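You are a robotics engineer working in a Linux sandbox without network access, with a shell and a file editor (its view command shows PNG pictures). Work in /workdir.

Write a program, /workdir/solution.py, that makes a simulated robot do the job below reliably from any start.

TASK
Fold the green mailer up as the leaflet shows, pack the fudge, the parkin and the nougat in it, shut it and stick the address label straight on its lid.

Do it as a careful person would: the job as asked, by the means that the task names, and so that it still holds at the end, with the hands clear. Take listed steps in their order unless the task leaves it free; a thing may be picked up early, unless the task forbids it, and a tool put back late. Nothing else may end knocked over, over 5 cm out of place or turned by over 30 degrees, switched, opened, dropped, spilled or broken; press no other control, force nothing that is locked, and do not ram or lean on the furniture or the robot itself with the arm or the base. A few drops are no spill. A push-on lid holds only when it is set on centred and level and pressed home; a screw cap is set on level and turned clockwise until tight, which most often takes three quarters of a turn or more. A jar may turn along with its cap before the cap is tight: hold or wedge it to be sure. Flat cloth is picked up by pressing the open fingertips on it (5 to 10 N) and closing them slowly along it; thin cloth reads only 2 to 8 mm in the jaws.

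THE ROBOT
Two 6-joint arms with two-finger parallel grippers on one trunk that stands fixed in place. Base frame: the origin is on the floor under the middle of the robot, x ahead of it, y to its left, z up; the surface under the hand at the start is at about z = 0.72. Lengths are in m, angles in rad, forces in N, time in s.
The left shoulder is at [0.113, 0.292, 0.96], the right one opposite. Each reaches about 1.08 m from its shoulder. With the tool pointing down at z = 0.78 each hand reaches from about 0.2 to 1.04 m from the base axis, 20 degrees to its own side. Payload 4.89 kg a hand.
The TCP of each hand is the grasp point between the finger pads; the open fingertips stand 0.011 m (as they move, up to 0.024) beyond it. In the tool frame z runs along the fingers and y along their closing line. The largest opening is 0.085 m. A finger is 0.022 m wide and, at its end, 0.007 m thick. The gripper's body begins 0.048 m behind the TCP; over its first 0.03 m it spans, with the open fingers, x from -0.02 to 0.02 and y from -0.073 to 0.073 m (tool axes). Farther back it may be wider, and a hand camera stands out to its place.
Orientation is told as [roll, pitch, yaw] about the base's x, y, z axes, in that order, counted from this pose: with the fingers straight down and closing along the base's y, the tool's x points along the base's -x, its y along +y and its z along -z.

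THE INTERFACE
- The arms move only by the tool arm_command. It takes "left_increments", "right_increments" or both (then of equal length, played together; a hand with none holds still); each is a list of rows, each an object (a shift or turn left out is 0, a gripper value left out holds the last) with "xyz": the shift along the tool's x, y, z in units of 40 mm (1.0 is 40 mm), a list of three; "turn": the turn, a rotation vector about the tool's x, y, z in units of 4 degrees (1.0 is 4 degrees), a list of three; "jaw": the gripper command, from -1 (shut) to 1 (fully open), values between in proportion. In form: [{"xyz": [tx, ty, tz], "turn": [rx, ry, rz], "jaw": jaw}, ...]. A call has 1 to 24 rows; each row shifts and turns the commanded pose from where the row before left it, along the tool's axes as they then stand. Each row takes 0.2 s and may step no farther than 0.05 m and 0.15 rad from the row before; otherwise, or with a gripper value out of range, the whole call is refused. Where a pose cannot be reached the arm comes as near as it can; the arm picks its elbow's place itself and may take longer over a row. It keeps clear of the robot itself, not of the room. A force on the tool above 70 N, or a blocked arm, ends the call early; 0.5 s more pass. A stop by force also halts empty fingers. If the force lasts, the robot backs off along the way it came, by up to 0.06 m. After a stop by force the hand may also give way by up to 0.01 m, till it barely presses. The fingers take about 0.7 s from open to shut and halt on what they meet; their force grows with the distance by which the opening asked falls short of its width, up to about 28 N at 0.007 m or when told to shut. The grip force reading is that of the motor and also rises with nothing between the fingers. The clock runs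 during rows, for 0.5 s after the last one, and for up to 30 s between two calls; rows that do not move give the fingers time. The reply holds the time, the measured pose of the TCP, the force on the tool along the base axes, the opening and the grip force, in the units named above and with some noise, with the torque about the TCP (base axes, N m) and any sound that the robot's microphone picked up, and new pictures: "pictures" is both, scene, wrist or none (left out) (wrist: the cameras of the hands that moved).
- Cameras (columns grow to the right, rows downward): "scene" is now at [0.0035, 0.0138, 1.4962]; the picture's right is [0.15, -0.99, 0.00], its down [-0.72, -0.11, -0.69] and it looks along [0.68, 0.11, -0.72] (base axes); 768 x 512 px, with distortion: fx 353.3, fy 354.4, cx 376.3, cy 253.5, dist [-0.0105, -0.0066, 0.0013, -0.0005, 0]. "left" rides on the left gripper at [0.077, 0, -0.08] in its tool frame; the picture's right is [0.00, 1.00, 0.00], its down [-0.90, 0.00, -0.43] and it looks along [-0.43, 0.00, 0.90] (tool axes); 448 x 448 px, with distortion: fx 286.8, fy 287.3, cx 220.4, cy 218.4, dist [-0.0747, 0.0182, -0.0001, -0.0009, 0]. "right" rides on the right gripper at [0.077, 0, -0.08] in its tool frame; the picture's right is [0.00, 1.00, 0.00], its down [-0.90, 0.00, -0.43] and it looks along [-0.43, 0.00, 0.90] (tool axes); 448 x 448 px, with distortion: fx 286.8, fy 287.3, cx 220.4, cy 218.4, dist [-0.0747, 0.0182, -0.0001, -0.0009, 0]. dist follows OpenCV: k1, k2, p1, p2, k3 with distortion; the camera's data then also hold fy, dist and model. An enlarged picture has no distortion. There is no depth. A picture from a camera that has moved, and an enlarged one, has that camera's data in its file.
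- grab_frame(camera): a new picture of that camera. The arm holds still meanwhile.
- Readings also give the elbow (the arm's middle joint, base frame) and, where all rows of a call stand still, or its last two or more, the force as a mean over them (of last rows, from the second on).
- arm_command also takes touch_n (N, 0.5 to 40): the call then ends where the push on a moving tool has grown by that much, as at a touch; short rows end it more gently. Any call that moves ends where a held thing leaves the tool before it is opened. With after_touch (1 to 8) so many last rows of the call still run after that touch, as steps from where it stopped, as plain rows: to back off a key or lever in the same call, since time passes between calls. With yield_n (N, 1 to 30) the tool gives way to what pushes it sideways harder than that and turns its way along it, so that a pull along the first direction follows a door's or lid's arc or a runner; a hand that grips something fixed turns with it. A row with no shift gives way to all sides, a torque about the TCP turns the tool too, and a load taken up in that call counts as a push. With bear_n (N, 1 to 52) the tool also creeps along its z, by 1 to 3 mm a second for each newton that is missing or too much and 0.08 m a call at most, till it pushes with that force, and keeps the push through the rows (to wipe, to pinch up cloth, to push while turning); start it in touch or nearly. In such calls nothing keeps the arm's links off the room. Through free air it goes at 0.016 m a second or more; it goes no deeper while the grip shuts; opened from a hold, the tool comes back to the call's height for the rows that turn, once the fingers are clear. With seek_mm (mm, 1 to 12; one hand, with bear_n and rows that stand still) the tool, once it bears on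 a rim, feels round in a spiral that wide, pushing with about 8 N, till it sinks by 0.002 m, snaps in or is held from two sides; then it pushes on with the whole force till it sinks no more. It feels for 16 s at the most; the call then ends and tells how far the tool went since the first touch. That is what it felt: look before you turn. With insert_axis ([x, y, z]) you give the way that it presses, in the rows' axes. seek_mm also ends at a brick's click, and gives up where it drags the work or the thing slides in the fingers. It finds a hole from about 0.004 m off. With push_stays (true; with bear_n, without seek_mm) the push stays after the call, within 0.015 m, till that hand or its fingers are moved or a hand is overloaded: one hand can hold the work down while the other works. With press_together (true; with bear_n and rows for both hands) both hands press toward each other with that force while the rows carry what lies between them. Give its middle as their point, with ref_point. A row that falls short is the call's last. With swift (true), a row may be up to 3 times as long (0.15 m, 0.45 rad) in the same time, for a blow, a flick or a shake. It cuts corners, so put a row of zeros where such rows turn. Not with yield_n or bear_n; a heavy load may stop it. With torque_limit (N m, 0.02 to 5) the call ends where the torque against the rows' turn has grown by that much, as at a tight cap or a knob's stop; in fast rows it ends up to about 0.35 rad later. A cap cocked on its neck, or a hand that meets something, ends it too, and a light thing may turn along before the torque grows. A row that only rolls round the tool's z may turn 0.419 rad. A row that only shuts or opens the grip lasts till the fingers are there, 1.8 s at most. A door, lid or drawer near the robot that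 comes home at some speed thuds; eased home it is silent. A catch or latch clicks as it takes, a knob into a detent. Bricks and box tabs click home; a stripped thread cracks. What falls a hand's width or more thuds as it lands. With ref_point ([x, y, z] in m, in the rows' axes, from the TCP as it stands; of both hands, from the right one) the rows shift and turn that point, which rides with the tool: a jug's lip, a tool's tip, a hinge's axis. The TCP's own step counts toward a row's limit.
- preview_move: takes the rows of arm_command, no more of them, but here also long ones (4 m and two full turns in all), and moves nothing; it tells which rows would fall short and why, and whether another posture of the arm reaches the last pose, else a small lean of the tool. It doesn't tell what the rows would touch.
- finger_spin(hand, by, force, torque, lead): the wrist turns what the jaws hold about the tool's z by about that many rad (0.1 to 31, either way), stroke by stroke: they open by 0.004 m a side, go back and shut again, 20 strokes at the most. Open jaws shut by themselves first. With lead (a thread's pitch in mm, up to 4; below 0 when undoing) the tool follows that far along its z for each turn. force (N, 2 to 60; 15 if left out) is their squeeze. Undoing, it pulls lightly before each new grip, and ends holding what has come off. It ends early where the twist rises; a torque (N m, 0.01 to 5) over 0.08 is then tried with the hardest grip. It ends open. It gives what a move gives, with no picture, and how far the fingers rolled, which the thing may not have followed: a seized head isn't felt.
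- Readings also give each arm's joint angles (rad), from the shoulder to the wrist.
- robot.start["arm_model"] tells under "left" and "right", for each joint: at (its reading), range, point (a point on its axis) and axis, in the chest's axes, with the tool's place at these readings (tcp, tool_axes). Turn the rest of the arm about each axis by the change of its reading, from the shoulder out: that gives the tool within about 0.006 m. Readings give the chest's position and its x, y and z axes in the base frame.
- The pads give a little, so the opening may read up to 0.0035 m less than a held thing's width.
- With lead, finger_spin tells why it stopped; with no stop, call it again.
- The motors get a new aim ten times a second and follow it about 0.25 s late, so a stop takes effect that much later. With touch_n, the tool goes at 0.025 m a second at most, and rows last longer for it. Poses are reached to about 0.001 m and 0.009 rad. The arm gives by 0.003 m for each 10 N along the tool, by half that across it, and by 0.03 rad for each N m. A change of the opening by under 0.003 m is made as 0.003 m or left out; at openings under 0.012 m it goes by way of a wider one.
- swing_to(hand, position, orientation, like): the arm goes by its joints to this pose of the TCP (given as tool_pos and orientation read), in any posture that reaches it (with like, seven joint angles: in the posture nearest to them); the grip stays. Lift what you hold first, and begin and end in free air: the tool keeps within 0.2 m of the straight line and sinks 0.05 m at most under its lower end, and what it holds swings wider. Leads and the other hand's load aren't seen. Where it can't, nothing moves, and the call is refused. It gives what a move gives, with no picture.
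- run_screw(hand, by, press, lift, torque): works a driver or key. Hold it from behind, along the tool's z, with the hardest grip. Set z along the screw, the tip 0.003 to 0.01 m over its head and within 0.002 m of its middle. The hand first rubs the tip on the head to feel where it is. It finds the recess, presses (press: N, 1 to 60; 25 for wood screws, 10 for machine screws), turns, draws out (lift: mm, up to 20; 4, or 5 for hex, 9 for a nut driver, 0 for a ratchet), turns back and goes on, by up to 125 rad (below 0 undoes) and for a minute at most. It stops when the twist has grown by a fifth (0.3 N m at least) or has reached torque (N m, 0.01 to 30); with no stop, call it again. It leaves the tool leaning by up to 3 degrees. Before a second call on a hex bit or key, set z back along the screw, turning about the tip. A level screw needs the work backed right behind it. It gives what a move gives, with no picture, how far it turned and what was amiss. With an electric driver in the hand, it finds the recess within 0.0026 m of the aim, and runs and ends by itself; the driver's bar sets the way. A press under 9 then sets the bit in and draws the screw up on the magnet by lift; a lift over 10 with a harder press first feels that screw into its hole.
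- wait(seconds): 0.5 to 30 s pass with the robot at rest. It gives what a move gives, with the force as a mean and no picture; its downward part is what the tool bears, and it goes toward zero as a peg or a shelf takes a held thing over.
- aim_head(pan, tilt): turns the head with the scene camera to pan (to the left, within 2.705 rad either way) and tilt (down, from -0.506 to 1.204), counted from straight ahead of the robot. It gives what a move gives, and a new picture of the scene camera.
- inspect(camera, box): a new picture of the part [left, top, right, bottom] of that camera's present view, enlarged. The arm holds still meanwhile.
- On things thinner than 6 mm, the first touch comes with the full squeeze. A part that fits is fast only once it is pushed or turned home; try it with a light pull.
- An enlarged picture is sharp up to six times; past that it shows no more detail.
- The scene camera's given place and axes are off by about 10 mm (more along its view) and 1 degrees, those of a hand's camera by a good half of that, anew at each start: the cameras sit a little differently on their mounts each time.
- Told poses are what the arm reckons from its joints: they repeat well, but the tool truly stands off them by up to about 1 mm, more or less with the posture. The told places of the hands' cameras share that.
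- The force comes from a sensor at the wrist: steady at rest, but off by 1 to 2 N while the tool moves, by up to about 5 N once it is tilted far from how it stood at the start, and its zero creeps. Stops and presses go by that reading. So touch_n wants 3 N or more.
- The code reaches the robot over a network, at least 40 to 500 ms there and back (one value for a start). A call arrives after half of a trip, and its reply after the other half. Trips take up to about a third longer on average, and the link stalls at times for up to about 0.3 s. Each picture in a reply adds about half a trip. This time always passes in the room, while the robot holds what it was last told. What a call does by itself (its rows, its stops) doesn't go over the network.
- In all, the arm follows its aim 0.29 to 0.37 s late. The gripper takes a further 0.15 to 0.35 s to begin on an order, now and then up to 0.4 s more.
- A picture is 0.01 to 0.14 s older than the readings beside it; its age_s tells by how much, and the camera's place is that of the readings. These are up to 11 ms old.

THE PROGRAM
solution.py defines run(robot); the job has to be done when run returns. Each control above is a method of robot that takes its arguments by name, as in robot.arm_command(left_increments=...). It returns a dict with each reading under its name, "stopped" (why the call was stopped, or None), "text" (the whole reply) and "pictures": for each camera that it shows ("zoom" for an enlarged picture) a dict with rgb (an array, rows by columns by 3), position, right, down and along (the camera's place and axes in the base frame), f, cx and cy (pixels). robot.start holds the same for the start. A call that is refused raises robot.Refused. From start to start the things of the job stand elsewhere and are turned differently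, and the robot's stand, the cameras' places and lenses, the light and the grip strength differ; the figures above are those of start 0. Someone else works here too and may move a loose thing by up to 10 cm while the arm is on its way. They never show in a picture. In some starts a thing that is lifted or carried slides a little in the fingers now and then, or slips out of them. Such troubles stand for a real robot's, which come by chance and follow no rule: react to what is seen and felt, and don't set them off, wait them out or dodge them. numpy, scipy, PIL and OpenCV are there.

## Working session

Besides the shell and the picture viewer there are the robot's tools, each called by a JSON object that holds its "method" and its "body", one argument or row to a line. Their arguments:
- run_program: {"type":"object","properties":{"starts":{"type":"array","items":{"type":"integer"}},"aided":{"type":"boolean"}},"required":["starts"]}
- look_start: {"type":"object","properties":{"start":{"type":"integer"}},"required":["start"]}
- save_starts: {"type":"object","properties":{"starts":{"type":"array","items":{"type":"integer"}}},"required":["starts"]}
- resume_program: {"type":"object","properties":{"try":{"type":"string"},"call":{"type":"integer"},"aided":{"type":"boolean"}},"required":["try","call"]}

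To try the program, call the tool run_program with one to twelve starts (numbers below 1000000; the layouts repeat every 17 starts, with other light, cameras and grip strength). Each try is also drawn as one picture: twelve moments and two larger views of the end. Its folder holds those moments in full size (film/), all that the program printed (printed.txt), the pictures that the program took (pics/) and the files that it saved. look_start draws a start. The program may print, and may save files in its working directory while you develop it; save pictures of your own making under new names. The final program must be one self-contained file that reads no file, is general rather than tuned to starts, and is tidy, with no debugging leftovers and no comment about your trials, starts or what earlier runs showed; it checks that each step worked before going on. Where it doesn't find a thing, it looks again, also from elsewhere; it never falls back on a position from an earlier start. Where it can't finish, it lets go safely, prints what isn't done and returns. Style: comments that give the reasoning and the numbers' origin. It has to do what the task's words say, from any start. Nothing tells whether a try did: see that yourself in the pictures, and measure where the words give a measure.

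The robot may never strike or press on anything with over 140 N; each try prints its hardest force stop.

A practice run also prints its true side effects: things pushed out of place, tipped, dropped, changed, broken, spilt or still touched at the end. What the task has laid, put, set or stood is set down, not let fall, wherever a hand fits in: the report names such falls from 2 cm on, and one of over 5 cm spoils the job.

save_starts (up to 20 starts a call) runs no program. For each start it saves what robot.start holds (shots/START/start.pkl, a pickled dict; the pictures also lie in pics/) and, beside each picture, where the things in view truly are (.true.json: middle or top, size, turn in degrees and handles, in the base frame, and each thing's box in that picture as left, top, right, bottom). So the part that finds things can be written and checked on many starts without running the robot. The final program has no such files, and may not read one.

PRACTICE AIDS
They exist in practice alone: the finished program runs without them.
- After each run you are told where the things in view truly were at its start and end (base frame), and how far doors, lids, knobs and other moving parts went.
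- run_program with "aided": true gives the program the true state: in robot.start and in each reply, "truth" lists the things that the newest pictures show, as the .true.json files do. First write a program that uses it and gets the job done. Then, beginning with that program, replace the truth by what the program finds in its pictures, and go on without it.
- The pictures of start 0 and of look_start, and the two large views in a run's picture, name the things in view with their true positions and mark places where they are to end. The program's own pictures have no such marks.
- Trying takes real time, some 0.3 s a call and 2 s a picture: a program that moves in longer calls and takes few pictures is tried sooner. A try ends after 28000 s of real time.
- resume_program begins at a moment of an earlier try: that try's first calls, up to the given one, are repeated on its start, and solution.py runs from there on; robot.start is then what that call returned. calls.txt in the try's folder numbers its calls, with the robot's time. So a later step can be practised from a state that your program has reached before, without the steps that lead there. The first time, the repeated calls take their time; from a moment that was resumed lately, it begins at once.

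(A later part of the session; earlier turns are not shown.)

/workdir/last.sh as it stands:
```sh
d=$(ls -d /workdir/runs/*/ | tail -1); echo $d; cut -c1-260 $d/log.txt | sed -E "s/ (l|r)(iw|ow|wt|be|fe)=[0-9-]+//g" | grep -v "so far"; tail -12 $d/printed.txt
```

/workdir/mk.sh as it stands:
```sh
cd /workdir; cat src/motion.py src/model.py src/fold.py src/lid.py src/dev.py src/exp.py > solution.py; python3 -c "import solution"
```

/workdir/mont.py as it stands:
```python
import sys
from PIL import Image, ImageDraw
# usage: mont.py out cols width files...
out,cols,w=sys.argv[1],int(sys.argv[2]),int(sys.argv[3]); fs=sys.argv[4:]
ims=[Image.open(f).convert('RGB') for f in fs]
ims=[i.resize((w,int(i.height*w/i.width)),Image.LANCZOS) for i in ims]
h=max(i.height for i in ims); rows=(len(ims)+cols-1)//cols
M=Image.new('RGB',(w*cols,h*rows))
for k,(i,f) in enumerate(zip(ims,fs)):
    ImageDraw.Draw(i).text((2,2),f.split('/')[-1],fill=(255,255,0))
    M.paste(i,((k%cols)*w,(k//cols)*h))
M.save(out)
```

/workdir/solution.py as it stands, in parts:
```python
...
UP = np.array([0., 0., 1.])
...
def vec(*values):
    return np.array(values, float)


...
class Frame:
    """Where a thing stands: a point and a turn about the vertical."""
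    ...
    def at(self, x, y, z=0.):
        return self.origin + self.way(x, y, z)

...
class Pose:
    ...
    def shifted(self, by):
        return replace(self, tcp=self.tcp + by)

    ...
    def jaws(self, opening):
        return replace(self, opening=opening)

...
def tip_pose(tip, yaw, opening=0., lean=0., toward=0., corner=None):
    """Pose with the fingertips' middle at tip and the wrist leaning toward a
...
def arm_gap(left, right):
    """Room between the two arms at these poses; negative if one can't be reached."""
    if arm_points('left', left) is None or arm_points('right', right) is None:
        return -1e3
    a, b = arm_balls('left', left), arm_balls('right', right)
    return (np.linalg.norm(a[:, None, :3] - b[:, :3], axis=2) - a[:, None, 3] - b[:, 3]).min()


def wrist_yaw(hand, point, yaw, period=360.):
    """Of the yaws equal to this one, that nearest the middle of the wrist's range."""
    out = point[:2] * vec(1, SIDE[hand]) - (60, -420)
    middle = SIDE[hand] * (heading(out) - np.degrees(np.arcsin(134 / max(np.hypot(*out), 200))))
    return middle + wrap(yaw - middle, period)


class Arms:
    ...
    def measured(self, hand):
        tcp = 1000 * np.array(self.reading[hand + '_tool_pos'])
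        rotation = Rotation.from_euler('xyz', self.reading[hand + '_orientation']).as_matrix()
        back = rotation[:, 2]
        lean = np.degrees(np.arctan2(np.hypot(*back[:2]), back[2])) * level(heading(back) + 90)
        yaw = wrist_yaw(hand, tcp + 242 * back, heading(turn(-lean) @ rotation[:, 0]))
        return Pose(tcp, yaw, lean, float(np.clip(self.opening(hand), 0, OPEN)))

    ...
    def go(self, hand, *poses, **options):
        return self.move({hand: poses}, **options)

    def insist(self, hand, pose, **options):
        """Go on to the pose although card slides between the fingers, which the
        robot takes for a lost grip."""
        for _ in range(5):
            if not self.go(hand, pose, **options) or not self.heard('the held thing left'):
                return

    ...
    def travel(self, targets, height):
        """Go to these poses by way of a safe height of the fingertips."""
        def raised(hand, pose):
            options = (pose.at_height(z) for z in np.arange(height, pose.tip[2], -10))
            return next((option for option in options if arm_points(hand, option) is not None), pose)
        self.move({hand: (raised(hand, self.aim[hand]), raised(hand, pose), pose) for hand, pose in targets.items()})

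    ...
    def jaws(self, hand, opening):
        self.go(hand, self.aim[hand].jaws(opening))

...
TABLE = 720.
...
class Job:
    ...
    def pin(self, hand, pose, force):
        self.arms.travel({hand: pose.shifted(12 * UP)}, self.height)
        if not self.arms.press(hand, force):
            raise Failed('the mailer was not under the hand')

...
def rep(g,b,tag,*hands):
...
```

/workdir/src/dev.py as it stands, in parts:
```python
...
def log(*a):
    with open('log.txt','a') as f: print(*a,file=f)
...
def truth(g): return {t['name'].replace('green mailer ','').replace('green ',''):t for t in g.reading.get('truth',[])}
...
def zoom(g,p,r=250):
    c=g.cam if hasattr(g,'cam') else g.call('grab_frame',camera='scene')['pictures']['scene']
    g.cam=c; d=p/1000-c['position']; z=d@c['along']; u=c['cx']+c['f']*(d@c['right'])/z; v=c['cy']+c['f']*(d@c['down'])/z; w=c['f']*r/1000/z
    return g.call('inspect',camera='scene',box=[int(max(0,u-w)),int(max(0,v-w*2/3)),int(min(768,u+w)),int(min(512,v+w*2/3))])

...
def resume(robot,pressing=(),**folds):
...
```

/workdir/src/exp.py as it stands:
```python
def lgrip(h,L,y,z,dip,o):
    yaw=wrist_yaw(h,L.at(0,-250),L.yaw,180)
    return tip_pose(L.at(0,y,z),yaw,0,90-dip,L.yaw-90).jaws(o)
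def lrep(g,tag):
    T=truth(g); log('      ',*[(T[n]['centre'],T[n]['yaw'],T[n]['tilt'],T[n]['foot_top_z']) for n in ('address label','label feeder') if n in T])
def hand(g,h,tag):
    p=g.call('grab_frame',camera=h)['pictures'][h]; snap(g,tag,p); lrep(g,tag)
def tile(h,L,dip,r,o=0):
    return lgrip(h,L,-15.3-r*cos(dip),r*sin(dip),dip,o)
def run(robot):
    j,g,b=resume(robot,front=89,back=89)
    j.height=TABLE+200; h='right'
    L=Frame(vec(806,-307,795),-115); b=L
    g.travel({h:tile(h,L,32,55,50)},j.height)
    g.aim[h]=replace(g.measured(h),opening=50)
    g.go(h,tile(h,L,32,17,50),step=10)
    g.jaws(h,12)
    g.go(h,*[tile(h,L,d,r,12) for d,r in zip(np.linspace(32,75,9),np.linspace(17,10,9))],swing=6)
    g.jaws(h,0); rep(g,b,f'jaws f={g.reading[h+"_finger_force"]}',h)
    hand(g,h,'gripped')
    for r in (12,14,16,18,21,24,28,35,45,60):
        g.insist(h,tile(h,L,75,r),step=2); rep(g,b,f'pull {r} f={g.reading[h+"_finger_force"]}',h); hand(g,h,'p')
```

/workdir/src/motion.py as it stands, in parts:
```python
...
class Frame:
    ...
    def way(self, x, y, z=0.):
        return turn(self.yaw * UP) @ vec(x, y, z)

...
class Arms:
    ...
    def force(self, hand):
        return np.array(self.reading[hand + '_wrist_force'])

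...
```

```bash
cd /workdir; sh last.sh | sed -E 's/ (bw|fw|llw|rlw|l|tf)=[0-9-]+//g; s/ box=.*//' | head -50; d=$(ls -d runs/*/ | tail -1); python3 mont.py tmp/m.png 6 280 $(ls $d/pics/*right.png| sort -t/ -k5)
```

```text
/workdir/runs/039_start0/
[5 711s] jaws f=20.8 |r tip=[ 0.8 -18. 10.5] e=[ 0.8 -0.3 0.8] F=[ 0.7 -0. 0.9] o=0.5
       ([0.806, -0.307, 0.81], -115.0, 0, [0.794, 0.825]) ([0.84, -0.323, 0.757], -115.0, 0, [0.72, 0.795])
[7 714s] pull 12 f=20.6 |r tip=[ 0.9 -18.2 11.8] e=[0.9 0.1 0.2] F=[ 0.4 -2.2 -2.4] o=0.5
       ([0.806, -0.307, 0.81], -115.0, 0, [0.794, 0.825]) ([0.84, -0.323, 0.757], -115.0, 0, [0.72, 0.795])
[9 716s] pull 14 f=20.1 |r tip=[ 0.8 -18.5 13.4] e=[ 0.8 0.4 -0.1] F=[ 0.4 -1.9 -3.7] o=0.5
       ([0.806, -0.307, 0.81], -115.0, 0, [0.794, 0.825]) ([0.84, -0.323, 0.757], -115.0, 0, [0.72, 0.795])
[11 717s] pull 16 f=21.0 |r tip=[ 0.8 -18.8 15.6] e=[0.9 0.6 0.1] F=[ 0.5 -2.2 -3.3] o=0.5
       ([0.806, -0.307, 0.81], -115.0, 0, [0.794, 0.825]) ([0.84, -0.323, 0.757], -115.0, 0, [0.72, 0.795])
[13 719s] pull 18 f=20.6 |r tip=[ 0.5 -19.7 17.1] e=[ 0.5 0.3 -0.3] F=[ 1.7 -0.8 -4.1] o=0.5
       ([0.806, -0.307, 0.81], -115.0, 0, [0.794, 0.825]) ([0.84, -0.323, 0.757], -115.0, 0, [0.72, 0.795])
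[15 721s] pull 21 f=20.4 |r tip=[ 0.8 -20.6 19.8] e=[ 0.8 0.1 -0.5] F=[ 1. 1.4 -5. ] o=0.5
       ([0.806, -0.307, 0.81], -115.0, 0, [0.794, 0.825]) ([0.84, -0.323, 0.757], -115.0, 0, [0.72, 0.795])
[17 723s] pull 24 f=20.0 |r tip=[ 0.8 -20.9 22.7] e=[ 0.9 0.5 -0.5] F=[-0.4 0.1 -3.9] o=0.5
       ([0.806, -0.307, 0.81], -115.0, 0, [0.794, 0.825]) ([0.84, -0.323, 0.757], -115.0, 0, [0.72, 0.795])
[19 725s] pull 28 f=20.2 |r tip=[ 0.5 -22.1 25.8] e=[ 0.6 0.3 -1.3] F=[ 1.2 1.3 -6. ] o=0.5
       ([0.806, -0.307, 0.81], -115.0, 0, [0.794, 0.825]) ([0.84, -0.323, 0.757], -115.0, 0, [0.72, 0.795])
   [21]> stopped in row 4 (right hand): the held thing left the tool; the commanded pose is now the measured one
[22 728s] pull 35 f=21.6 |r tip=[ 0.4 -24.6 33.5] e=[ 0.4 -0.3 -0.3] F=[ 0.7 -0.5 0.1] o=0.0
       ([0.806, -0.307, 0.795], -115.0, 0, [0.794, 0.796]) ([0.84, -0.323, 0.757], -115.0, 0, [0.72, 0.795])
[24 731s] pull 45 f=21.4 |r tip=[ -0.1 -27.3 43.7] e=[-0. -0.4 0.2] F=[ 0.9 -0.3 0. ] o=0.0
       ([0.806, -0.307, 0.795], -115.0, 0, [0.794, 0.796]) ([0.84, -0.323, 0.757], -115.0, 0, [0.72, 0.795])
[26 734s] pull 60 f=22.1 |r tip=[ 0.3 -31.1 58.3] e=[ 0.3 -0.3 0.3] F=[ 0.3 -0.4 0.4] o=0.0
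       ([0.806, -0.307, 0.795], -115.0, 0, [0.794, 0.796]) ([0.84, -0.323, 0.757], -115.0, 0, [0.72, 0.795])
```

View /workdir/tmp/m.png

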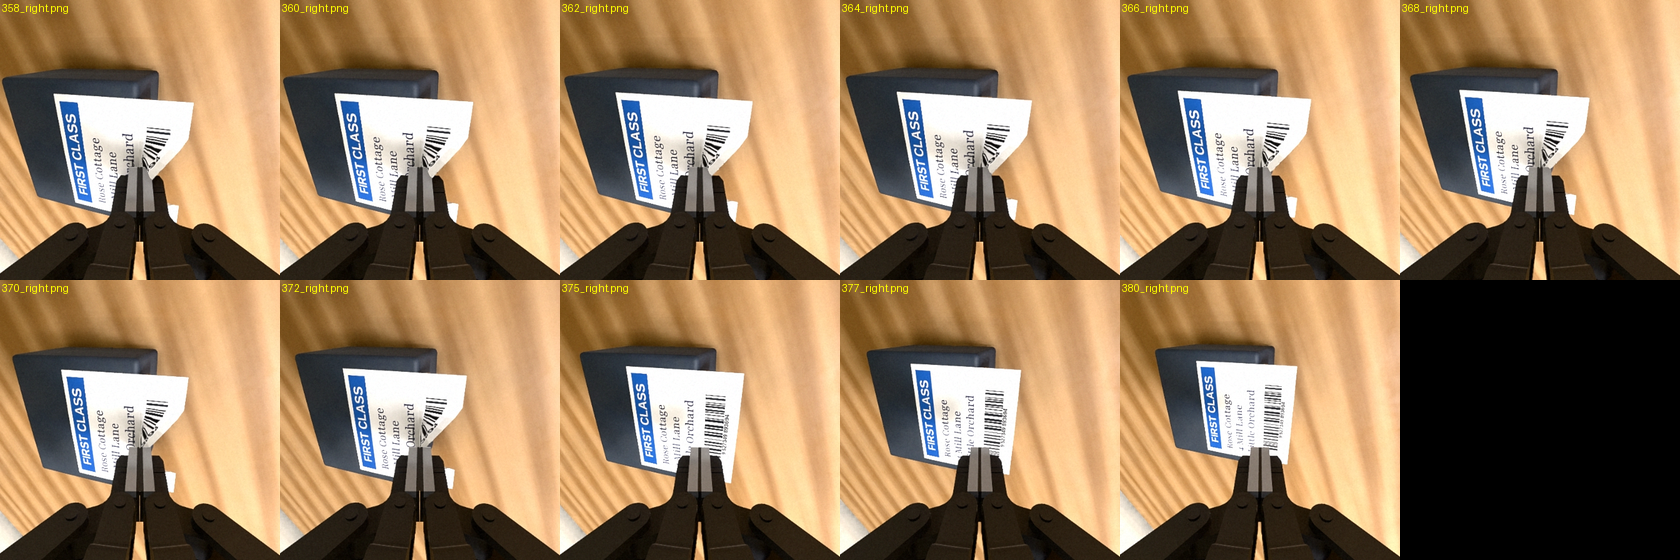

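```bash
cd /workdir; python3 - <<'EOF'
import json,glob
for s in range(17):
    T={}
    for f in sorted(glob.glob(f'/workdir/shots/{s}/pics/*.true.json')):
        for t in json.load(open(f))['things']: T[t['name']]=t
    print(s,*[f"{n[-7:]}:{T[n]['centre'][:2]},{T[n]['yaw']}" for n in ('address label','green mailer','fudge','parkin','nougat') if n in T])
EOF
```

```text
0 s label:[0.806, -0.307],-115.0  mailer:[0.65, 0.095],-128.0 fudge:[0.744, 0.534],142.0 parkin:[0.876, 0.477],165.0 nougat:[0.885, 0.56],175.0
1 s label:[0.805, -0.281],-122.0  mailer:[0.591, 0.23],142.0 fudge:[0.977, 0.325],-167.0 parkin:[0.944, 0.507],41.0 nougat:[0.79, 0.374],-149.0
2 s label:[0.837, -0.301],-115.0  mailer:[0.684, 0.034],61.0 fudge:[0.587, 0.421],-67.0 parkin:[0.748, 0.395],92.0 nougat:[0.901, 0.27],143.0
3 s label:[0.625, -0.342],-127.0  mailer:[0.637, 0.134],127.0 fudge:[0.734, 0.418],-176.0 parkin:[0.857, 0.217],-87.0 nougat:[0.798, 0.533],-154.0
4 s label:[0.717, -0.502],-61.0  mailer:[0.669, -0.073],-178.0 fudge:[0.725, 0.219],-57.0 parkin:[0.956, 0.102],69.0 nougat:[0.851, 0.148],-84.0
5 s label:[0.763, -0.472],-52.0  mailer:[0.822, -0.105],100.0 fudge:[0.54, 0.13],91.0 parkin:[0.801, 0.267],141.0 nougat:[0.652, 0.203],-138.0
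6 s label:[0.631, -0.26],-119.0  mailer:[0.613, 0.027],59.0 fudge:[0.707, 0.342],169.0 parkin:[0.7, 0.5],-179.0 nougat:[0.849, 0.387],131.0
7 s label:[0.849, -0.454],-97.0  mailer:[0.679, -0.105],64.0 fudge:[0.812, 0.266],82.0 parkin:[0.91, 0.312],-86.0 nougat:[0.912, 0.149],-83.0
8 s label:[0.717, -0.42],-96.0  mailer:[0.67, -0.096],131.0 fudge:[0.534, 0.347],170.0 parkin:[0.776, 0.218],2.0 nougat:[0.712, 0.418],78.0
9 s label:[0.855, -0.322],-119.0  mailer:[0.701, 0.139],161.0 fudge:[0.681, 0.388],142.0 parkin:[0.721, 0.535],2.0 nougat:[0.832, 0.443],-60.0
10 s label:[0.729, -0.435],-129.0  mailer:[0.725, -0.116],-1.0 fudge:[0.934, 0.023],6.0 parkin:[0.958, 0.163],-121.0 nougat:[0.903, 0.399],-135.0
11 s label:[0.745, -0.392],-62.0  mailer:[0.473, 0.053],-151.0 fudge:[0.538, 0.366],111.0 parkin:[0.814, 0.197],99.0 nougat:[0.702, 0.399],104.0
12 s label:[0.697, -0.416],-61.0  mailer:[0.62, -0.034],139.0 fudge:[0.616, 0.228],98.0 parkin:[0.744, 0.27],-150.0 nougat:[0.824, 0.43],26.0
13 s label:[0.862, -0.232],-118.0  mailer:[0.633, 0.07],-147.0 fudge:[0.658, 0.487],-156.0 parkin:[0.715, 0.327],-128.0 nougat:[0.909, 0.397],-7.0
14 s label:[0.639, -0.348],-90.0  mailer:[0.601, 0.121],-104.0 fudge:[0.533, 0.346],25.0 parkin:[0.83, 0.299],-42.0 nougat:[0.699, 0.517],-170.0
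15 s label:[0.645, -0.332],-70.0  mailer:[0.652, -0.033],-13.0 fudge:[0.522, 0.362],-112.0 parkin:[0.638, 0.496],-125.0 nougat:[0.715, 0.37],125.0
16 s label:[0.589, -0.242],-123.0  mailer:[0.534, 0.113],-15.0 fudge:[0.486, 0.531],149.0 parkin:[0.789, 0.434],-81.0 nougat:[0.784, 0.57],-13.0
```

```bash
cd /workdir; python3 - <<'EOF'
s=open('src/exp.py').read()
a=s.index('def run(')
s=s[:a]+'''L=Frame(vec(589,-242,795),-123)
PIN=tip_pose(L.at(0,70,0),wrist_yaw('left',L.origin,-30,180),0,35,105)
def run(robot):
    j=Job(robot); g=j.arms
    j.height=TABLE+200; h='right'; b=L
    g.travel({h:tile(h,L,30,55,50)},j.height)
    g.aim[h]=replace(g.measured(h),opening=50)
    g.go(h,tile(h,L,30,17,50),step=10)
    g.jaws(h,12)
    j.pin('left',PIN,35); rep(g,b,'pin','left')
    g.jaws(h,0); rep(g,b,f'jaws f={g.reading[h+"_finger_force"]}',h)
    hand(g,h,'gripped')
    for r in (19,21,23,25,27,29,31,34,37,40,50):
        g.insist(h,tile(h,L,30,r),step=2); rep(g,b,f'pull {r} f={g.reading[h+"_finger_force"]}',h); hand(g,h,'p')
'''
open('src/exp.py','w').write(s)
EOF
sh mk.sh; python3 -c "
from solution import *
print(arm_gap(PIN,tile('right',L,30,17,50)),arm_gap(PIN.shifted(125*UP),tile('right',L,30,17,50)))"
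```

```text
-4.5000133651481065 55.5537602363715
```

```bash
cd /workdir; python3 -c "
from solution import *
for lean in (25,35,45):
  for tw in (60,80,105):
    for yw in (-30,60):
      P=tip_pose(L.at(0,75,0),wrist_yaw('left',L.origin,yw,180),0,lean,tw); print(lean,tw,yw,round(P.yaw),round(arm_gap(P,tile('right',L,30,17,50))),round(arm_gap(P.shifted(60*UP),tile('right',L,30,17,50))))"
```

```text
25 60 -30 -30 30 66
25 60 60 -120 48 78
25 80 -30 -30 13 47
25 80 60 -120 35 65
25 105 -30 -30 -6 27
25 105 60 -120 17 50
35 60 -30 -30 37 66
35 60 60 -120 50 76
35 80 -30 -30 17 42
35 80 60 -120 33 60
35 105 -30 -30 -3 13
35 105 60 -120 10 37
45 60 -30 -30 46 67
45 60 60 -120 54 75
45 80 -30 -30 25 38
45 80 60 -120 34 56
45 105 -30 -30 4 4
45 105 60 -120 8 25
```

```bash
cd /workdir; sed -i "s/^PIN=.*/PIN=tip_pose(L.at(0,75,0),-120,0,25,60)/" src/exp.py; sh mk.sh
```

```text
(no output)
```

{"method": "run_program", "body": {
  "starts": [16],
  "aided": true
}}

```text
start 16: the program ran to its end; ended at 31 s after 32 calls; force stops 0; side effects: tuck label feed is still touched; picture: runs/040_start16/film.png
truly, at the start (base frame, m): green mailer middle [0.534, 0.113, 0.721], turned -15.0 degrees; fudge middle [0.486, 0.531, 0.728], turned 149.0 degrees; green mailer inside top [0.535, 0.117, 0.723], turned -15.0 degrees; parkin middle [0.789, 0.434, 0.728], turned -81.0 degrees; nougat middle [0.784, 0.57, 0.728], turned -13.0 degrees; address label middle [0.589, -0.242, 0.795], turned -123.0 degrees; green mailer front wall middle [0.507, 0.017, 0.721], turned to 0.0 degrees (shut 90.0, open 0.0); green mailer right front ear middle [0.632, -0.017, 0.721], turned to -0.0 degrees (shut 90.0, open 0.0); green mailer right outer wall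 middle [0.669, 0.076, 0.721], turned to 0.0 degrees (shut 90.0, open 0.0); green mailer left lid wing middle [0.472, 0.338, 0.721], turned to 0.0 degrees (shut 90.0, open 0.0); green mailer right wall top middle [0.707, 0.065, 0.721], turned to 0.0 degrees (shut 90.0, open 0.0); green mailer left front ear middle [0.383, 0.052, 0.721], turned to -0.0 degrees (shut 90.0, open 0.0); green mailer right inner wall middle [0.745, 0.055, 0.721], turned to 0.0 degrees (shut 90.0, open 0.0); label feeder middle [0.619, -0.262, 0.757], turned -123.0 degrees; green mailer right back ear middle [0.685, 0.175, 0.721], turned to 0.0 degrees (shut 90.0, open 0.0); green mailer back wall middle [0.561, 0.21, 0.721], turned to -0.0 degrees (shut 90.0, open 0.0)
truly, at the end (base frame, m): green mailer middle [0.534, 0.113, 0.721], turned -15.0 degrees; fudge middle [0.486, 0.531, 0.728], turned 149.0 degrees; green mailer inside top [0.535, 0.117, 0.723], turned -15.0 degrees; parkin middle [0.789, 0.434, 0.728], turned -81.0 degrees; nougat middle [0.784, 0.57, 0.728], turned -13.0 degrees; address label middle [0.589, -0.242, 0.795], turned -123.0 degrees; label feeder middle [0.619, -0.262, 0.757], turned -123.0 degrees; green mailer right front ear middle [0.632, -0.017, 0.721], turned to -0.0 degrees (shut 90.0, open 0.0); green mailer front wall middle [0.507, 0.017, 0.721], turned to 0.0 degrees (shut 90.0, open 0.0); green mailer left front ear middle [0.383, 0.052, 0.721], turned to -0.0 degrees (shut 90.0, open 0.0); green mailer right outer wall middle [0.669, 0.076, 0.721], turned to 0.0 degrees (shut 90.0, open 0.0); green mailer right wall top middle [0.707, 0.065, 0.721], turned to 0.0 degrees (shut 90.0, open 0.0); green mailer right inner wall middle [0.745, 0.055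, 0.721], turned to 0.0 degrees (shut 90.0, open 0.0); green mailer left outer wall middle [0.399, 0.151, 0.721], turned to 0.0 degrees (shut 90.0, open 0.0); green mailer left wall top middle [0.361, 0.161, 0.721], turned to 0.0 degrees (shut 90.0, open 0.0); green mailer right back ear middle [0.685, 0.175, 0.721], turned to 0.0 degrees (shut 90.0, open 0.0)
truly, parts that move: green mailer front wall turns from 90 (shut) to 0 (open) degrees: 0 at the start, 0 to 0 on the way, 0 at the end; green mailer right front ear turns from 90 (shut) to 0 (open) degrees: -0 at the start, -0 to -0 on the way, -0 at the end; green mailer right outer wall turns from 90 (shut) to 0 (open) degrees: 0 at the start, 0 to 0 on the way, 0 at the end; green mailer left lid wing turns from 90 (shut) to 0 (open) degrees: 0 at the start, 0 to 0 on the way, 0 at the end; green mailer right wall top turns from 90 (shut) to 0 (open) degrees: 0 at the start, 0 to 0 on the way, 0 at the end; green mailer left front ear turns from 90 (shut) to 0 (open) degrees: -0 at the start, -0 to -0 on the way, -0 at the end; green mailer right inner wall turns from 90 (shut) to 0 (open) degrees: 0 at the start, 0 to 0 on the way, 0 at the end; green mailer right back ear turns from 90 (shut) to 0 (open) degrees: 0 at the start, 0 to 0 on the way, 0 at the end
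```

```bash
cd /workdir; sh last.sh | sed -E 's/ (bw|fw|llw|rlw|l|tf)=[0-9-]+//g; s/ box=.*//' | head -50; d=$(ls -d runs/*/ | tail -1); python3 mont.py tmp/m.png 6 280 $(ls $d/pics/*right.png| sort -t/ -k5 | tail -12)
```

```text
/workdir/runs/040_start16/
   [5]> stopped in row 7 (left hand): the force on the tool changed by as much as was asked; the commanded pose now lies on the row's line, as far along as the tool got
[7 16s] pin |l tip=[ 0.5 74. 4.5] e=[ 0.5 -1. 17.5] F=[-0.1 -6.4 30.8] o=0.0
[8 17s] jaws f=15.4 |r tip=[ -0.2 -30.2 8.3] e=[-0.4 0.3 0. ] F=[-2.2 -0.3 1.6] o=0.4
       ([0.589, -0.242, 0.803], -123.0, 0, [0.794, 0.811]) ([0.619, -0.262, 0.757], -123.0, 0, [0.72, 0.795])
[10 18s] pull 19 f=15.8 |r tip=[ -0.2 -30.1 8.3] e=[-0.2 1.6 -1.1] F=[-0.4 3.9 -2.3] o=0.4
       ([0.589, -0.242, 0.803], -123.0, 0, [0.794, 0.811]) ([0.619, -0.262, 0.757], -123.0, 0, [0.72, 0.795])
[12 19s] pull 21 f=15.7 |r tip=[ -0.2 -30.2 8.3] e=[-0.3 3.3 -2.1] F=[-1.2 8.4 -4.8] o=0.4
       ([0.589, -0.242, 0.803], -123.0, 0, [0.794, 0.811]) ([0.619, -0.262, 0.757], -123.0, 0, [0.72, 0.795])
[14 20s] pull 23 f=15.7 |r tip=[ -0.3 -30.3 8.3] e=[-0.3 4.9 -3.1] F=[-1.7 11.2 -5.1] o=0.4
       ([0.589, -0.242, 0.803], -123.0, 0, [0.794, 0.811]) ([0.619, -0.262, 0.757], -123.0, 0, [0.72, 0.795])
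[16 21s] pull 25 f=15.1 |r tip=[ -0.2 -30.9 8.5] e=[-0.2 6.1 -3.9] F=[-1.4 14.5 -6.9] o=0.4
       ([0.589, -0.242, 0.803], -123.0, 0, [0.794, 0.811]) ([0.619, -0.262, 0.757], -123.0, 0, [0.72, 0.795])
[18 22s] pull 27 f=16.6 |r tip=[ -0.2 -32.4 9.5] e=[-0.2 6.3 -3.9] F=[-1.1 16.4 -8.1] o=0.4
       ([0.589, -0.242, 0.803], -123.0, 0, [0.794, 0.811]) ([0.619, -0.262, 0.757], -123.0, 0, [0.72, 0.795])
[20 23s] pull 29 f=16.2 |r tip=[ 0.1 -33.7 10.7] e=[-0. 6.7 -3.7] F=[ 1.1 15.2 -8.2] o=0.4
       ([0.589, -0.242, 0.803], -123.0, 0, [0.794, 0.811]) ([0.619, -0.262, 0.757], -123.0, 0, [0.72, 0.795])
[22 24s] pull 31 f=16.4 |r tip=[ 0. -35.6 11.6] e=[ 0. 6.6 -3.8] F=[-1. 16.3 -8.5] o=0.4
       ([0.589, -0.242, 0.803], -123.0, 0, [0.794, 0.811]) ([0.619, -0.262, 0.757], -123.0, 0, [0.72, 0.795])
[24 26s] pull 34 f=16.0 |r tip=[ 0.1 -38. 12.6] e=[ 0. 6.8 -4.3] F=[ 0.5 18.6 -9. ] o=0.4
       ([0.589, -0.242, 0.803], -123.0, 0, [0.794, 0.811]) ([0.619, -0.262, 0.757], -123.0, 0, [0.72, 0.795])
[26 27s] pull 37 f=15.8 |r tip=[ 0.1 -40.5 13.9] e=[-0. 6.9 -4.5] F=[ 0.4 17. -8.9] o=0.4
       ([0.589, -0.242, 0.803], -123.0, 0, [0.794, 0.811]) ([0.619, -0.262, 0.757], -123.0, 0, [0.72, 0.795])
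   [28]> stopped in row 2 (right hand): the held thing left the tool; the commanded pose is now the measured one
[29 30s] pull 40 f=16.7 |r tip=[ -0.7 -49.4 19.3] e=[-0.7 0.6 -0.7] F=[ 0.7 -1. 1.5] o=0.0
       ([0.589, -0.242, 0.795], -123.0, 0, [0.794, 0.796]) ([0.619, -0.262, 0.757], -123.0, 0, [0.72, 0.795])
[31 31s] pull 50 f=17.2 |r tip=[ -0. -57.9 24.6] e=[-0. 0.7 -0.4] F=[ 0.6 -1.4 1.5] o=0.0
       ([0.589, -0.242, 0.795], -123.0, 0, [0.794, 0.796]) ([0.619, -0.262, 0.757], -123.0, 0, [0.72, 0.795])
```

View /workdir/tmp/m.png

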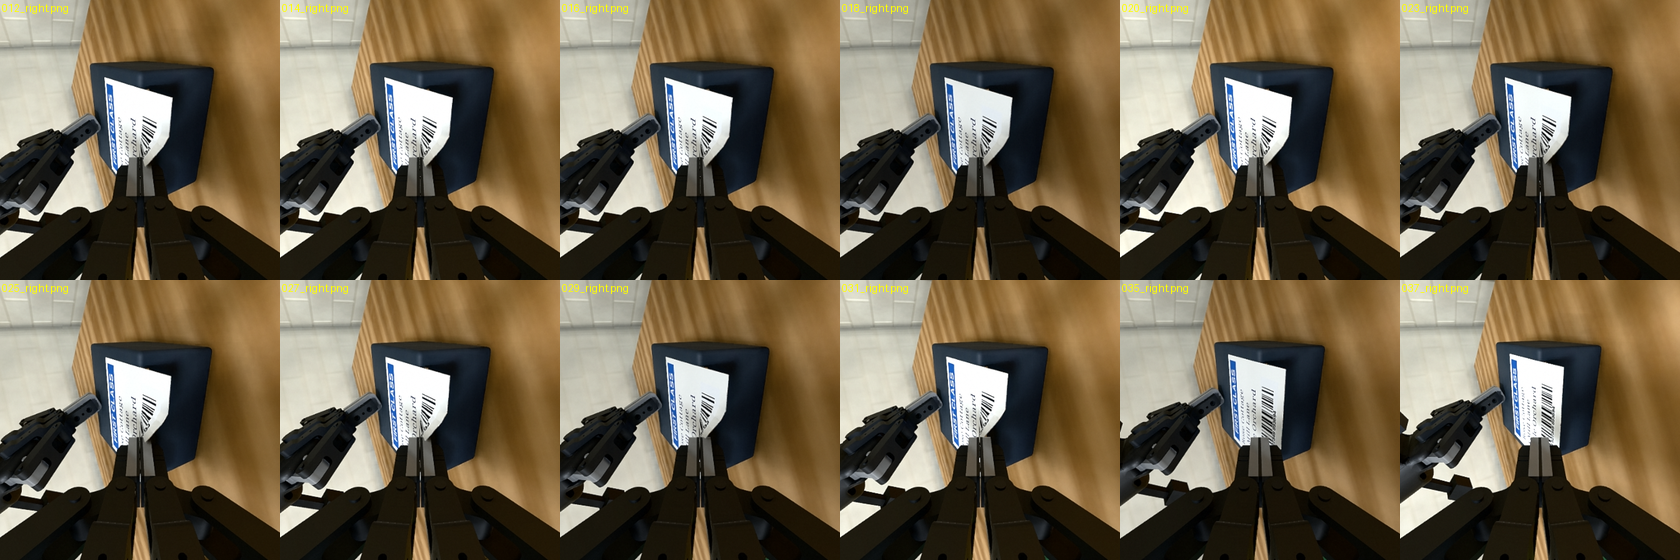

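```bash
cd /workdir; python3 - <<'EOF'
s=open('src/exp.py').read()
a=s.index('def run(')
s=s[:a]+'''def free(g):
    t=truth(g).get('address label')
    return t and (np.hypot(t['centre'][0]-.589,t['centre'][1]+.242)>.003 or t['foot_top_z'][0]>.797 or abs(t['yaw']+123)>2)
def run(robot):
    j=Job(robot); g=j.arms
    j.height=TABLE+200; h='right'; b=L
    g.travel({h:tile(h,L,30,55,50)},j.height)
    g.aim[h]=replace(g.measured(h),opening=50)
    j.pin('left',PIN,35)
    def attempt(tag,x,ways):
        M=Frame(L.at(x,0),L.yaw)
        g.go(h,tile(h,M,30,55,50),tile(h,M,30,15,50),step=15); g.jaws(h,0)
        for w in ways(M):
            g.insist(h,w,step=2,swing=4); rep(g,b,tag,h)
        hand(g,h,tag)
        if free(g): return True
        g.go(h,g.aim[h].jaws(30)); g.aim[h]=replace(g.measured(h),opening=30); g.go(h,g.aim[h].shifted(L.way(0,-25,20)))
    def up(M): return [tile(h,M,d,15) for d in (45,60,75)]+[tile(h,M,90,r) for r in (15,19,23,27)]
    def side(M): return [tile(h,M,30,15).shifted(L.way(x,0)) for x in (3,6,0,-6)]
    def twist(M): return [tile(h,Frame(M.at(0,-25)-Frame(M.origin,M.yaw+a).way(0,-25),M.yaw+a),30,15) for a in (8,16)]
    def down(M): return [tile(h,M,30,15).shifted(-z*UP) for z in (4,8,12)]
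    for tag,x,w in (('up',0,up),('corner',36,up),('side',0,side),('twist',0,twist),('down',0,down)):
        if attempt(tag,x,w): log('FREE'); break
'''
open('src/exp.py','w').write(s)
EOF
sh mk.sh
```

```text
(no output)
```

{"method": "run_program", "body": {
  "starts": [16],
  "aided": true
}}

```text
start 16: the program ran to its end; ended at 46 s after 27 calls; force stops 0; side effects: tuck label feed is still touched; tuck label is still touched; picture: runs/041_start16/film.png
truly, at the start (base frame, m): green mailer middle [0.534, 0.113, 0.721], turned -15.0 degrees; fudge middle [0.486, 0.531, 0.728], turned 149.0 degrees; green mailer inside top [0.535, 0.117, 0.723], turned -15.0 degrees; parkin middle [0.789, 0.434, 0.728], turned -81.0 degrees; nougat middle [0.784, 0.57, 0.728], turned -13.0 degrees; address label middle [0.589, -0.242, 0.795], turned -123.0 degrees; green mailer front wall middle [0.507, 0.017, 0.721], turned to 0.0 degrees (shut 90.0, open 0.0); green mailer right front ear middle [0.632, -0.017, 0.721], turned to -0.0 degrees (shut 90.0, open 0.0); green mailer right outer wall middle [0.669, 0.076, 0.721], turned to 0.0 degrees (shut 90.0, open 0.0); green mailer left lid wing middle [0.472, 0.338, 0.721], turned to 0.0 degrees (shut 90.0, open 0.0); green mailer right wall top middle [0.707, 0.065, 0.721], turned to 0.0 degrees (shut 90.0, open 0.0); green mailer left front ear middle [0.383, 0.052, 0.721], turned to -0.0 degrees (shut 90.0, open 0.0); green mailer right inner wall middle [0.745, 0.055, 0.721], turned to 0.0 degrees (shut 90.0, open 0.0); label feeder middle [0.619, -0.262, 0.757], turned -123.0 degrees; green mailer right back ear middle [0.685, 0.175, 0.721], turned to 0.0 degrees (shut 90.0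, open 0.0); green mailer back wall middle [0.561, 0.21, 0.721], turned to -0.0 degrees (shut 90.0, open 0.0)
truly, at the end (base frame, m): green mailer middle [0.534, 0.113, 0.721], turned -15.0 degrees; fudge middle [0.486, 0.531, 0.728], turned 149.0 degrees; green mailer inside top [0.535, 0.117, 0.723], turned -15.0 degrees; parkin middle [0.789, 0.434, 0.728], turned -81.0 degrees; nougat middle [0.784, 0.57, 0.728], turned -13.0 degrees; address label middle [0.599, -0.24, 0.818], turned -121.0 degrees; label feeder middle [0.619, -0.262, 0.757], turned -123.0 degrees; green mailer right front ear middle [0.632, -0.017, 0.721], turned to -0.0 degrees (shut 90.0, open 0.0); green mailer front wall middle [0.507, 0.017, 0.721], turned to 0.0 degrees (shut 90.0, open 0.0); green mailer right inner wall middle [0.745, 0.055, 0.721], turned to 0.0 degrees (shut 90.0, open 0.0); green mailer right wall top middle [0.707, 0.065, 0.721], turned to 0.0 degrees (shut 90.0, open 0.0); green mailer right outer wall middle [0.669, 0.076, 0.721], turned to 0.0 degrees (shut 90.0, open 0.0); green mailer left front ear middle [0.383, 0.052, 0.721], turned to -0.0 degrees (shut 90.0, open 0.0)
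truly, parts that move: green mailer front wall turns from 90 (shut) to 0 (open) degrees: 0 at the start, 0 to 0 on the way, 0 at the end; green mailer right front ear turns from 90 (shut) to 0 (open) degrees: -0 at the start, -0 to -0 on the way, -0 at the end; green mailer right outer wall turns from 90 (shut) to 0 (open) degrees: 0 at the start, 0 to 0 on the way, 0 at the end; green mailer left lid wing turns from 90 (shut) to 0 (open) degrees: 0 at the start, 0 to 0 on the way, 0 at the end; green mailer right wall top turns from 90 (shut) to 0 (open) degrees: 0 at the start, 0 to 0 on the way, 0 at the end; green mailer left front ear turns from 90 (shut) to 0 (open) degrees: -0 at the start, -0 to -0 on the way, -0 at the end; green mailer right inner wall turns from 90 (shut) to 0 (open) degrees: 0 at the start, 0 to 0 on the way, 0 at the end; green mailer right back ear turns from 90 (shut) to 0 (open) degrees: 0 at the start, 0 to 0 on the way, 0 at the end
```

```bash
cd /workdir; sh last.sh | sed -E 's/ (bw|fw|llw|rlw|l|tf)=[0-9-]+//g; s/ box=.*//' | head -50; d=$(ls -d runs/*/ | tail -1); python3 mont.py tmp/m.png 5 340 $(ls $d/pics/*right.png| sort -t/ -k5 | tail -5)
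```

```text
/workdir/runs/041_start16/
   [3]> stopped in row 7 (left hand): the force on the tool changed by as much as was asked; the commanded pose now lies on the row's line, as far along as the tool got
[8 19s] up |r tip=[ 0.1 -26.2 10.2] e=[ 0. -0.3 -0.4] F=[ 0.7 -3.4 0.2] o=0.4
[9 21s] up |r tip=[ -0.2 -23.2 12.4] e=[-0.2 -0.3 -0.5] F=[ 1. -4.1 -0.6] o=0.4
[10 22s] up |r tip=[ -0.2 -19.9 13.8] e=[-0.2 -0.6 -0.6] F=[ 1.6 -4.5 -0.7] o=0.4
[11 24s] up |r tip=[ -0.2 -16.3 15. ] e=[-0.2 -0.8 -0. ] F=[ 0.3 -5.9 -0.4] o=0.4
[12 26s] up |r tip=[ -0.3 -16.5 16.5] e=[-0.3 -1.1 -2.5] F=[ 0.3 -3.4 -4.1] o=0.4
[13 27s] up |r tip=[ -0.3 -16.4 19.6] e=[-0.3 -1. -3.4] F=[-0.1 -2.8 -7.8] o=0.4
[14 28s] up |r tip=[ -0.2 -15.6 23.7] e=[-0.1 -0.3 -3.2] F=[ 0.6 -2.1 -9.7] o=0.8
       ([0.589, -0.242, 0.81], -123.0, 0, [0.794, 0.826]) ([0.619, -0.262, 0.757], -123.0, 0, [0.72, 0.795])
[20 37s] corner |r tip=[ 36. -25.3 13.2] e=[0.1 0.7 2.6] F=[ 0.7 -1.6 0.6] o=0.4
[21 39s] corner |r tip=[ 36.2 -22.2 15.8] e=[0.3 0.7 2.8] F=[ 0.2 -1.1 0.6] o=0.4
[22 41s] corner |r tip=[ 36.3 -18.3 17.5] e=[0.3 0.8 3. ] F=[ 0.8 -0.5 0.2] o=0.4
[23 43s] corner |r tip=[ 35.4 -14.4 17.8] e=[-0.7 0.9 2.8] F=[ 0.7 -0.5 -0.1] o=0.4
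[24 44s] corner |r tip=[ 35.5 -14.6 21.7] e=[-0.5 0.7 2.7] F=[ 0.7 -0. -0.5] o=0.4
[25 45s] corner |r tip=[ 35.9 -14.4 26. ] e=[-0.1 0.9 3. ] F=[ 0.6 0. -0.1] o=0.4
[26 46s] corner |r tip=[ 35.9 -14.6 29.9] e=[-0.1 0.7 2.9] F=[ 0.6 -0.4 -0.4] o=0.4
       ([0.599, -0.24, 0.818], -121.0, 20, [0.795, 0.841]) ([0.619, -0.262, 0.757], -123.0, 0, [0.72, 0.795])
FREE
```

View /workdir/tmp/m.png

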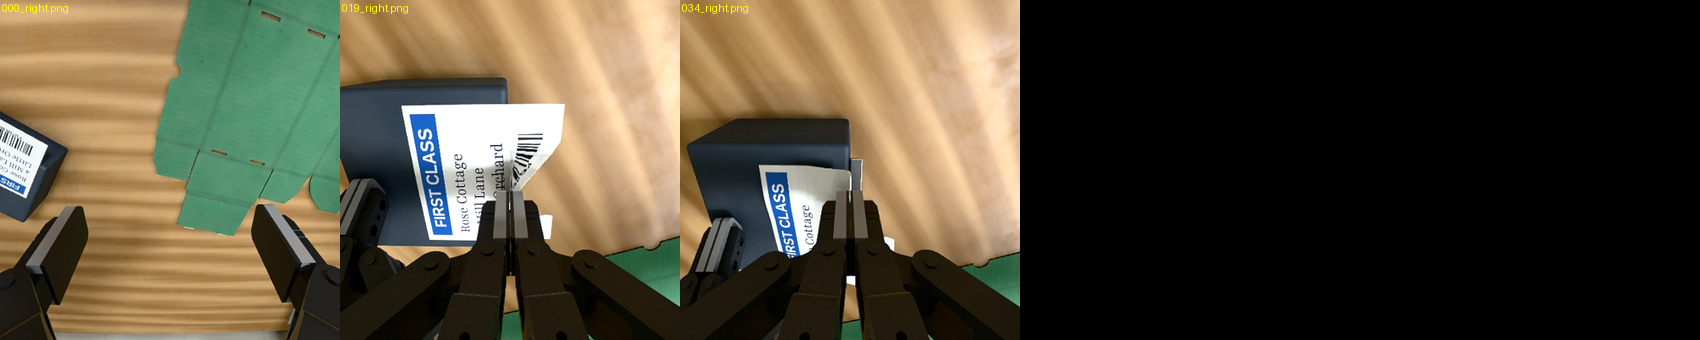

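```bash
cd /workdir; python3 - <<'EOF'
s=open('src/exp.py').read()
a=s.index('L=Frame(vec(589')
s=s[:a]+'''def run(robot):
    j,g,b=resume(robot,front=89,back=89)
    j.height=TABLE+200; h='right'
    L=Frame(vec(806,-307,795),-115); M=Frame(L.at(36,0),L.yaw); D=32
    g.travel({h:tile(h,M,D,55,50)},j.height)
    g.aim[h]=replace(g.measured(h),opening=50)
    g.go(h,tile(h,M,D,15,50),step=10)
    g.jaws(h,0); rep(g,L,f'jaws f={g.reading[h+"_finger_force"]}',h); hand(g,h,'gripped')
    for z in (2,5,10,25,50,80):
        g.insist(h,tile(h,M,D,15).shifted(z*UP),step=5); rep(g,L,f'lift {z}',h); hand(g,h,'p')
        if g.force(h)[2]<-8: return
    zoom(g,L.at(0,0,50),130)
    T=Frame(b.at(18+36,0,76),b.yaw)
    g.go(h,tile(h,T,D,15).shifted(80*UP),step=20,swing=4); rep(g,b,'over',h); hand(g,h,'over'); zoom(g,b.at(0,0,100),130)
'''
open('src/exp.py','w').write(s)
EOF
sh mk.sh
```

```text
(no output)
```

{"method": "resume_program", "body": {
  "try": "034_start0",
  "call": 290,
  "aided": true
}}

```text
start 0: the program ran to its end; ended at 712 s after 8 calls; force stops 0; side effects: tuck label is still touched; picture: runs/042_start0/film.png
truly, at the start (base frame, m): green mailer middle [0.65, 0.095, 0.721], turned -128.0 degrees; fudge middle [0.744, 0.534, 0.728], turned 142.0 degrees; green mailer inside top [0.653, 0.093, 0.723], turned -128.0 degrees; parkin middle [0.876, 0.477, 0.728], turned 165.0 degrees; nougat middle [0.885, 0.56, 0.728], turned 175.0 degrees; address label middle [0.806, -0.307, 0.795], turned -115.0 degrees; green mailer right outer wall middle [0.564, -0.016, 0.721], turned to 0.0 degrees (shut 90.0, open 0.0); green mailer right wall top middle [0.54, -0.047, 0.721], turned to 0.0 degrees (shut 90.0, open 0.0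); green mailer right inner wall middle [0.516, -0.078, 0.721], turned to 0.0 degrees (shut 90.0, open 0.0); green mailer right back ear middle [0.65, -0.067, 0.721], turned to 0.0 degrees (shut 90.0, open 0.0); green mailer right front ear middle [0.493, 0.054, 0.721], turned to -0.0 degrees (shut 90.0, open 0.0); green mailer back wall middle [0.73, 0.034, 0.721], turned to -0.0 degrees (shut 90.0, open 0.0); green mailer front wall middle [0.571, 0.157, 0.721], turned to 0.0 degrees (shut 90.0, open 0.0); green mailer right lid wing middle [0.735, -0.122, 0.721], turned to 0.0 degrees (shut 90.0, open 0.0); green mailer left front ear middle [0.65, 0.258, 0.721], turned to -0.0 degrees (shut 90.0, open 0.0); green mailer lid middle [0.808, -0.027, 0.721], turned to -0.0 degrees (shut 90.0, open 0.0)
truly, at the end (base frame, m): address label middle [0.809, -0.307, 0.804], turned -115.0 degrees; label feeder middle [0.84, -0.323, 0.757], turned -115.0 degrees; green mailer right wall top middle [0.478, -0.095, 0.795], turned to 83.5 degrees (shut 90.0, open 0.0); green mailer right outer wall middle [0.478, -0.098, 0.758], turned to 89.7 degrees (shut 90.0, open 0.0); green mailer right inner wall middle [0.479, -0.091, 0.759], turned to 95.9 degrees (shut 90.0, open 0.0); green mailer back wall middle [0.543, 0.004, 0.758], turned to 91.0 degrees (shut 90.0, open 0.0); green mailer lid middle [0.48, 0.005, 0.793], turned to 90.0 degrees (shut 90.0, open 0.0)
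truly, parts that move: green mailer right outer wall turns from 90 (shut) to 0 (open) degrees: 0 at the start, 0 to 89.7 on the way, 89.7 at the end; green mailer right wall top turns from 90 (shut) to 0 (open) degrees: 0 at the start, 0 to 83.5 on the way, 83.5 at the end; green mailer right inner wall turns from 90 (shut) to 0 (open) degrees: 0 at the start, 0 to 95.9 on the way, 95.9 at the end; green mailer right back ear turns from 90 (shut) to 0 (open) degrees: 0 at the start, 0 to 0 on the way, 0 at the end; green mailer right front ear turns from 90 (shut) to 0 (open) degrees: -0 at the start, -0 to -0 on the way, -0 at the end; green mailer back wall turns from 90 (shut) to 0 (open) degrees: -0 at the start, -0 to 91 on the way, 91 at the end; green mailer front wall turns from 90 (shut) to 0 (open) degrees: 0 at the start, 0 to 89.3 on the way, 89.3 at the end; green mailer right lid wing turns from 90 (shut) to 0 (open) degrees: 0 at the start, 0 to 96.3 on the way, 96.3 at the end
```

```bash
cd /workdir; sh last.sh | sed -E 's/ (bw|fw|llw|rlw|l|tf)=[0-9-]+//g; s/ box=.*//' | head -50; d=$(ls -d runs/*/ | tail -1); python3 mont.py tmp/m.png 5 340 $(ls $d/pics/*right.png $d/pics/*zoom.png| sort -t/ -k5); tail -3 $d/calls.txt
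```

```text
/workdir/runs/042_start0/
[3 707s] jaws f=20.3 |r tip=[ 35.9 -27.8 8.2] e=[-0.1 0.1 0.2] F=[-0.2 -1.7 0.3] o=0.5
       ([0.808, -0.307, 0.803], -115.0, 0, [0.794, 0.812]) ([0.84, -0.323, 0.757], -115.0, 0, [0.72, 0.795])
[5 709s] lift 2 |r tip=[ 36. -27.7 8.4] e=[-0. 0.3 -1.6] F=[-0.4 -2.3 -2.3] o=0.5
       ([0.808, -0.307, 0.803], -115.0, 0, [0.794, 0.812]) ([0.84, -0.323, 0.757], -115.0, 0, [0.72, 0.795])
[7 711s] lift 5 |r tip=[ 36.1 -27.2 9. ] e=[ 0.1 0.9 -3.8] F=[ -2.3 0.5 -10.8] o=0.7
       ([0.809, -0.307, 0.804], -115.0, 0, [0.794, 0.813]) ([0.84, -0.323, 0.757], -115.0, 0, [0.72, 0.795])
296 709.4 s grab_frame
297 710.8 s arm_command
298 711.2 s grab_frame
ls: cannot access 'runs/042_start0//pics/*zoom.png': No such file or directory
```

View /workdir/tmp/m.png

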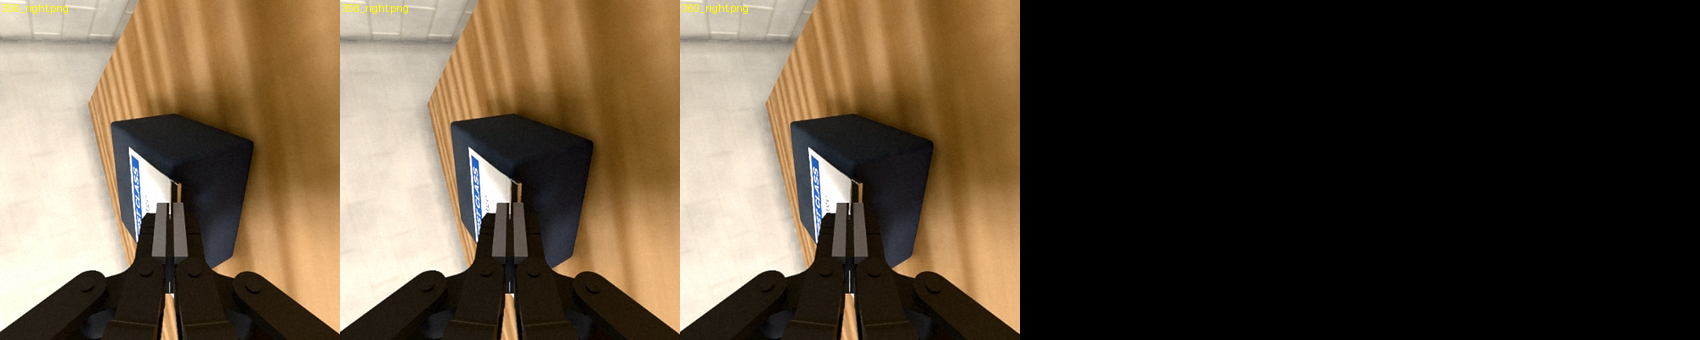

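```bash
cd /workdir; ls runs/041_start16/film; sed -n 13,22p runs/041_start16/calls.txt; python3 - <<'EOF'
from PIL import Image
import glob
fs=sorted(glob.glob('/workdir/runs/041_start16/film/*.png'))
print(Image.open(fs[0]).size)
EOF
```

```text
00_0s.png
01_9s.png
02_9s.png
03_14s.png
04_21s.png
05_27s.png
06_27s.png
07_33s.png
08_39s.png
09_45s.png
10_45s.png
11_46s.png
13 26.6 s arm_command
14 27.7 s arm_command
15 27.8 s grab_frame
16 29.6 s arm_command
17 30.4 s arm_command
18 33.4 s arm_command
19 35.1 s arm_command
20 37.0 s arm_command
21 39.0 s arm_command
22 40.9 s arm_command
(640, 400)
```

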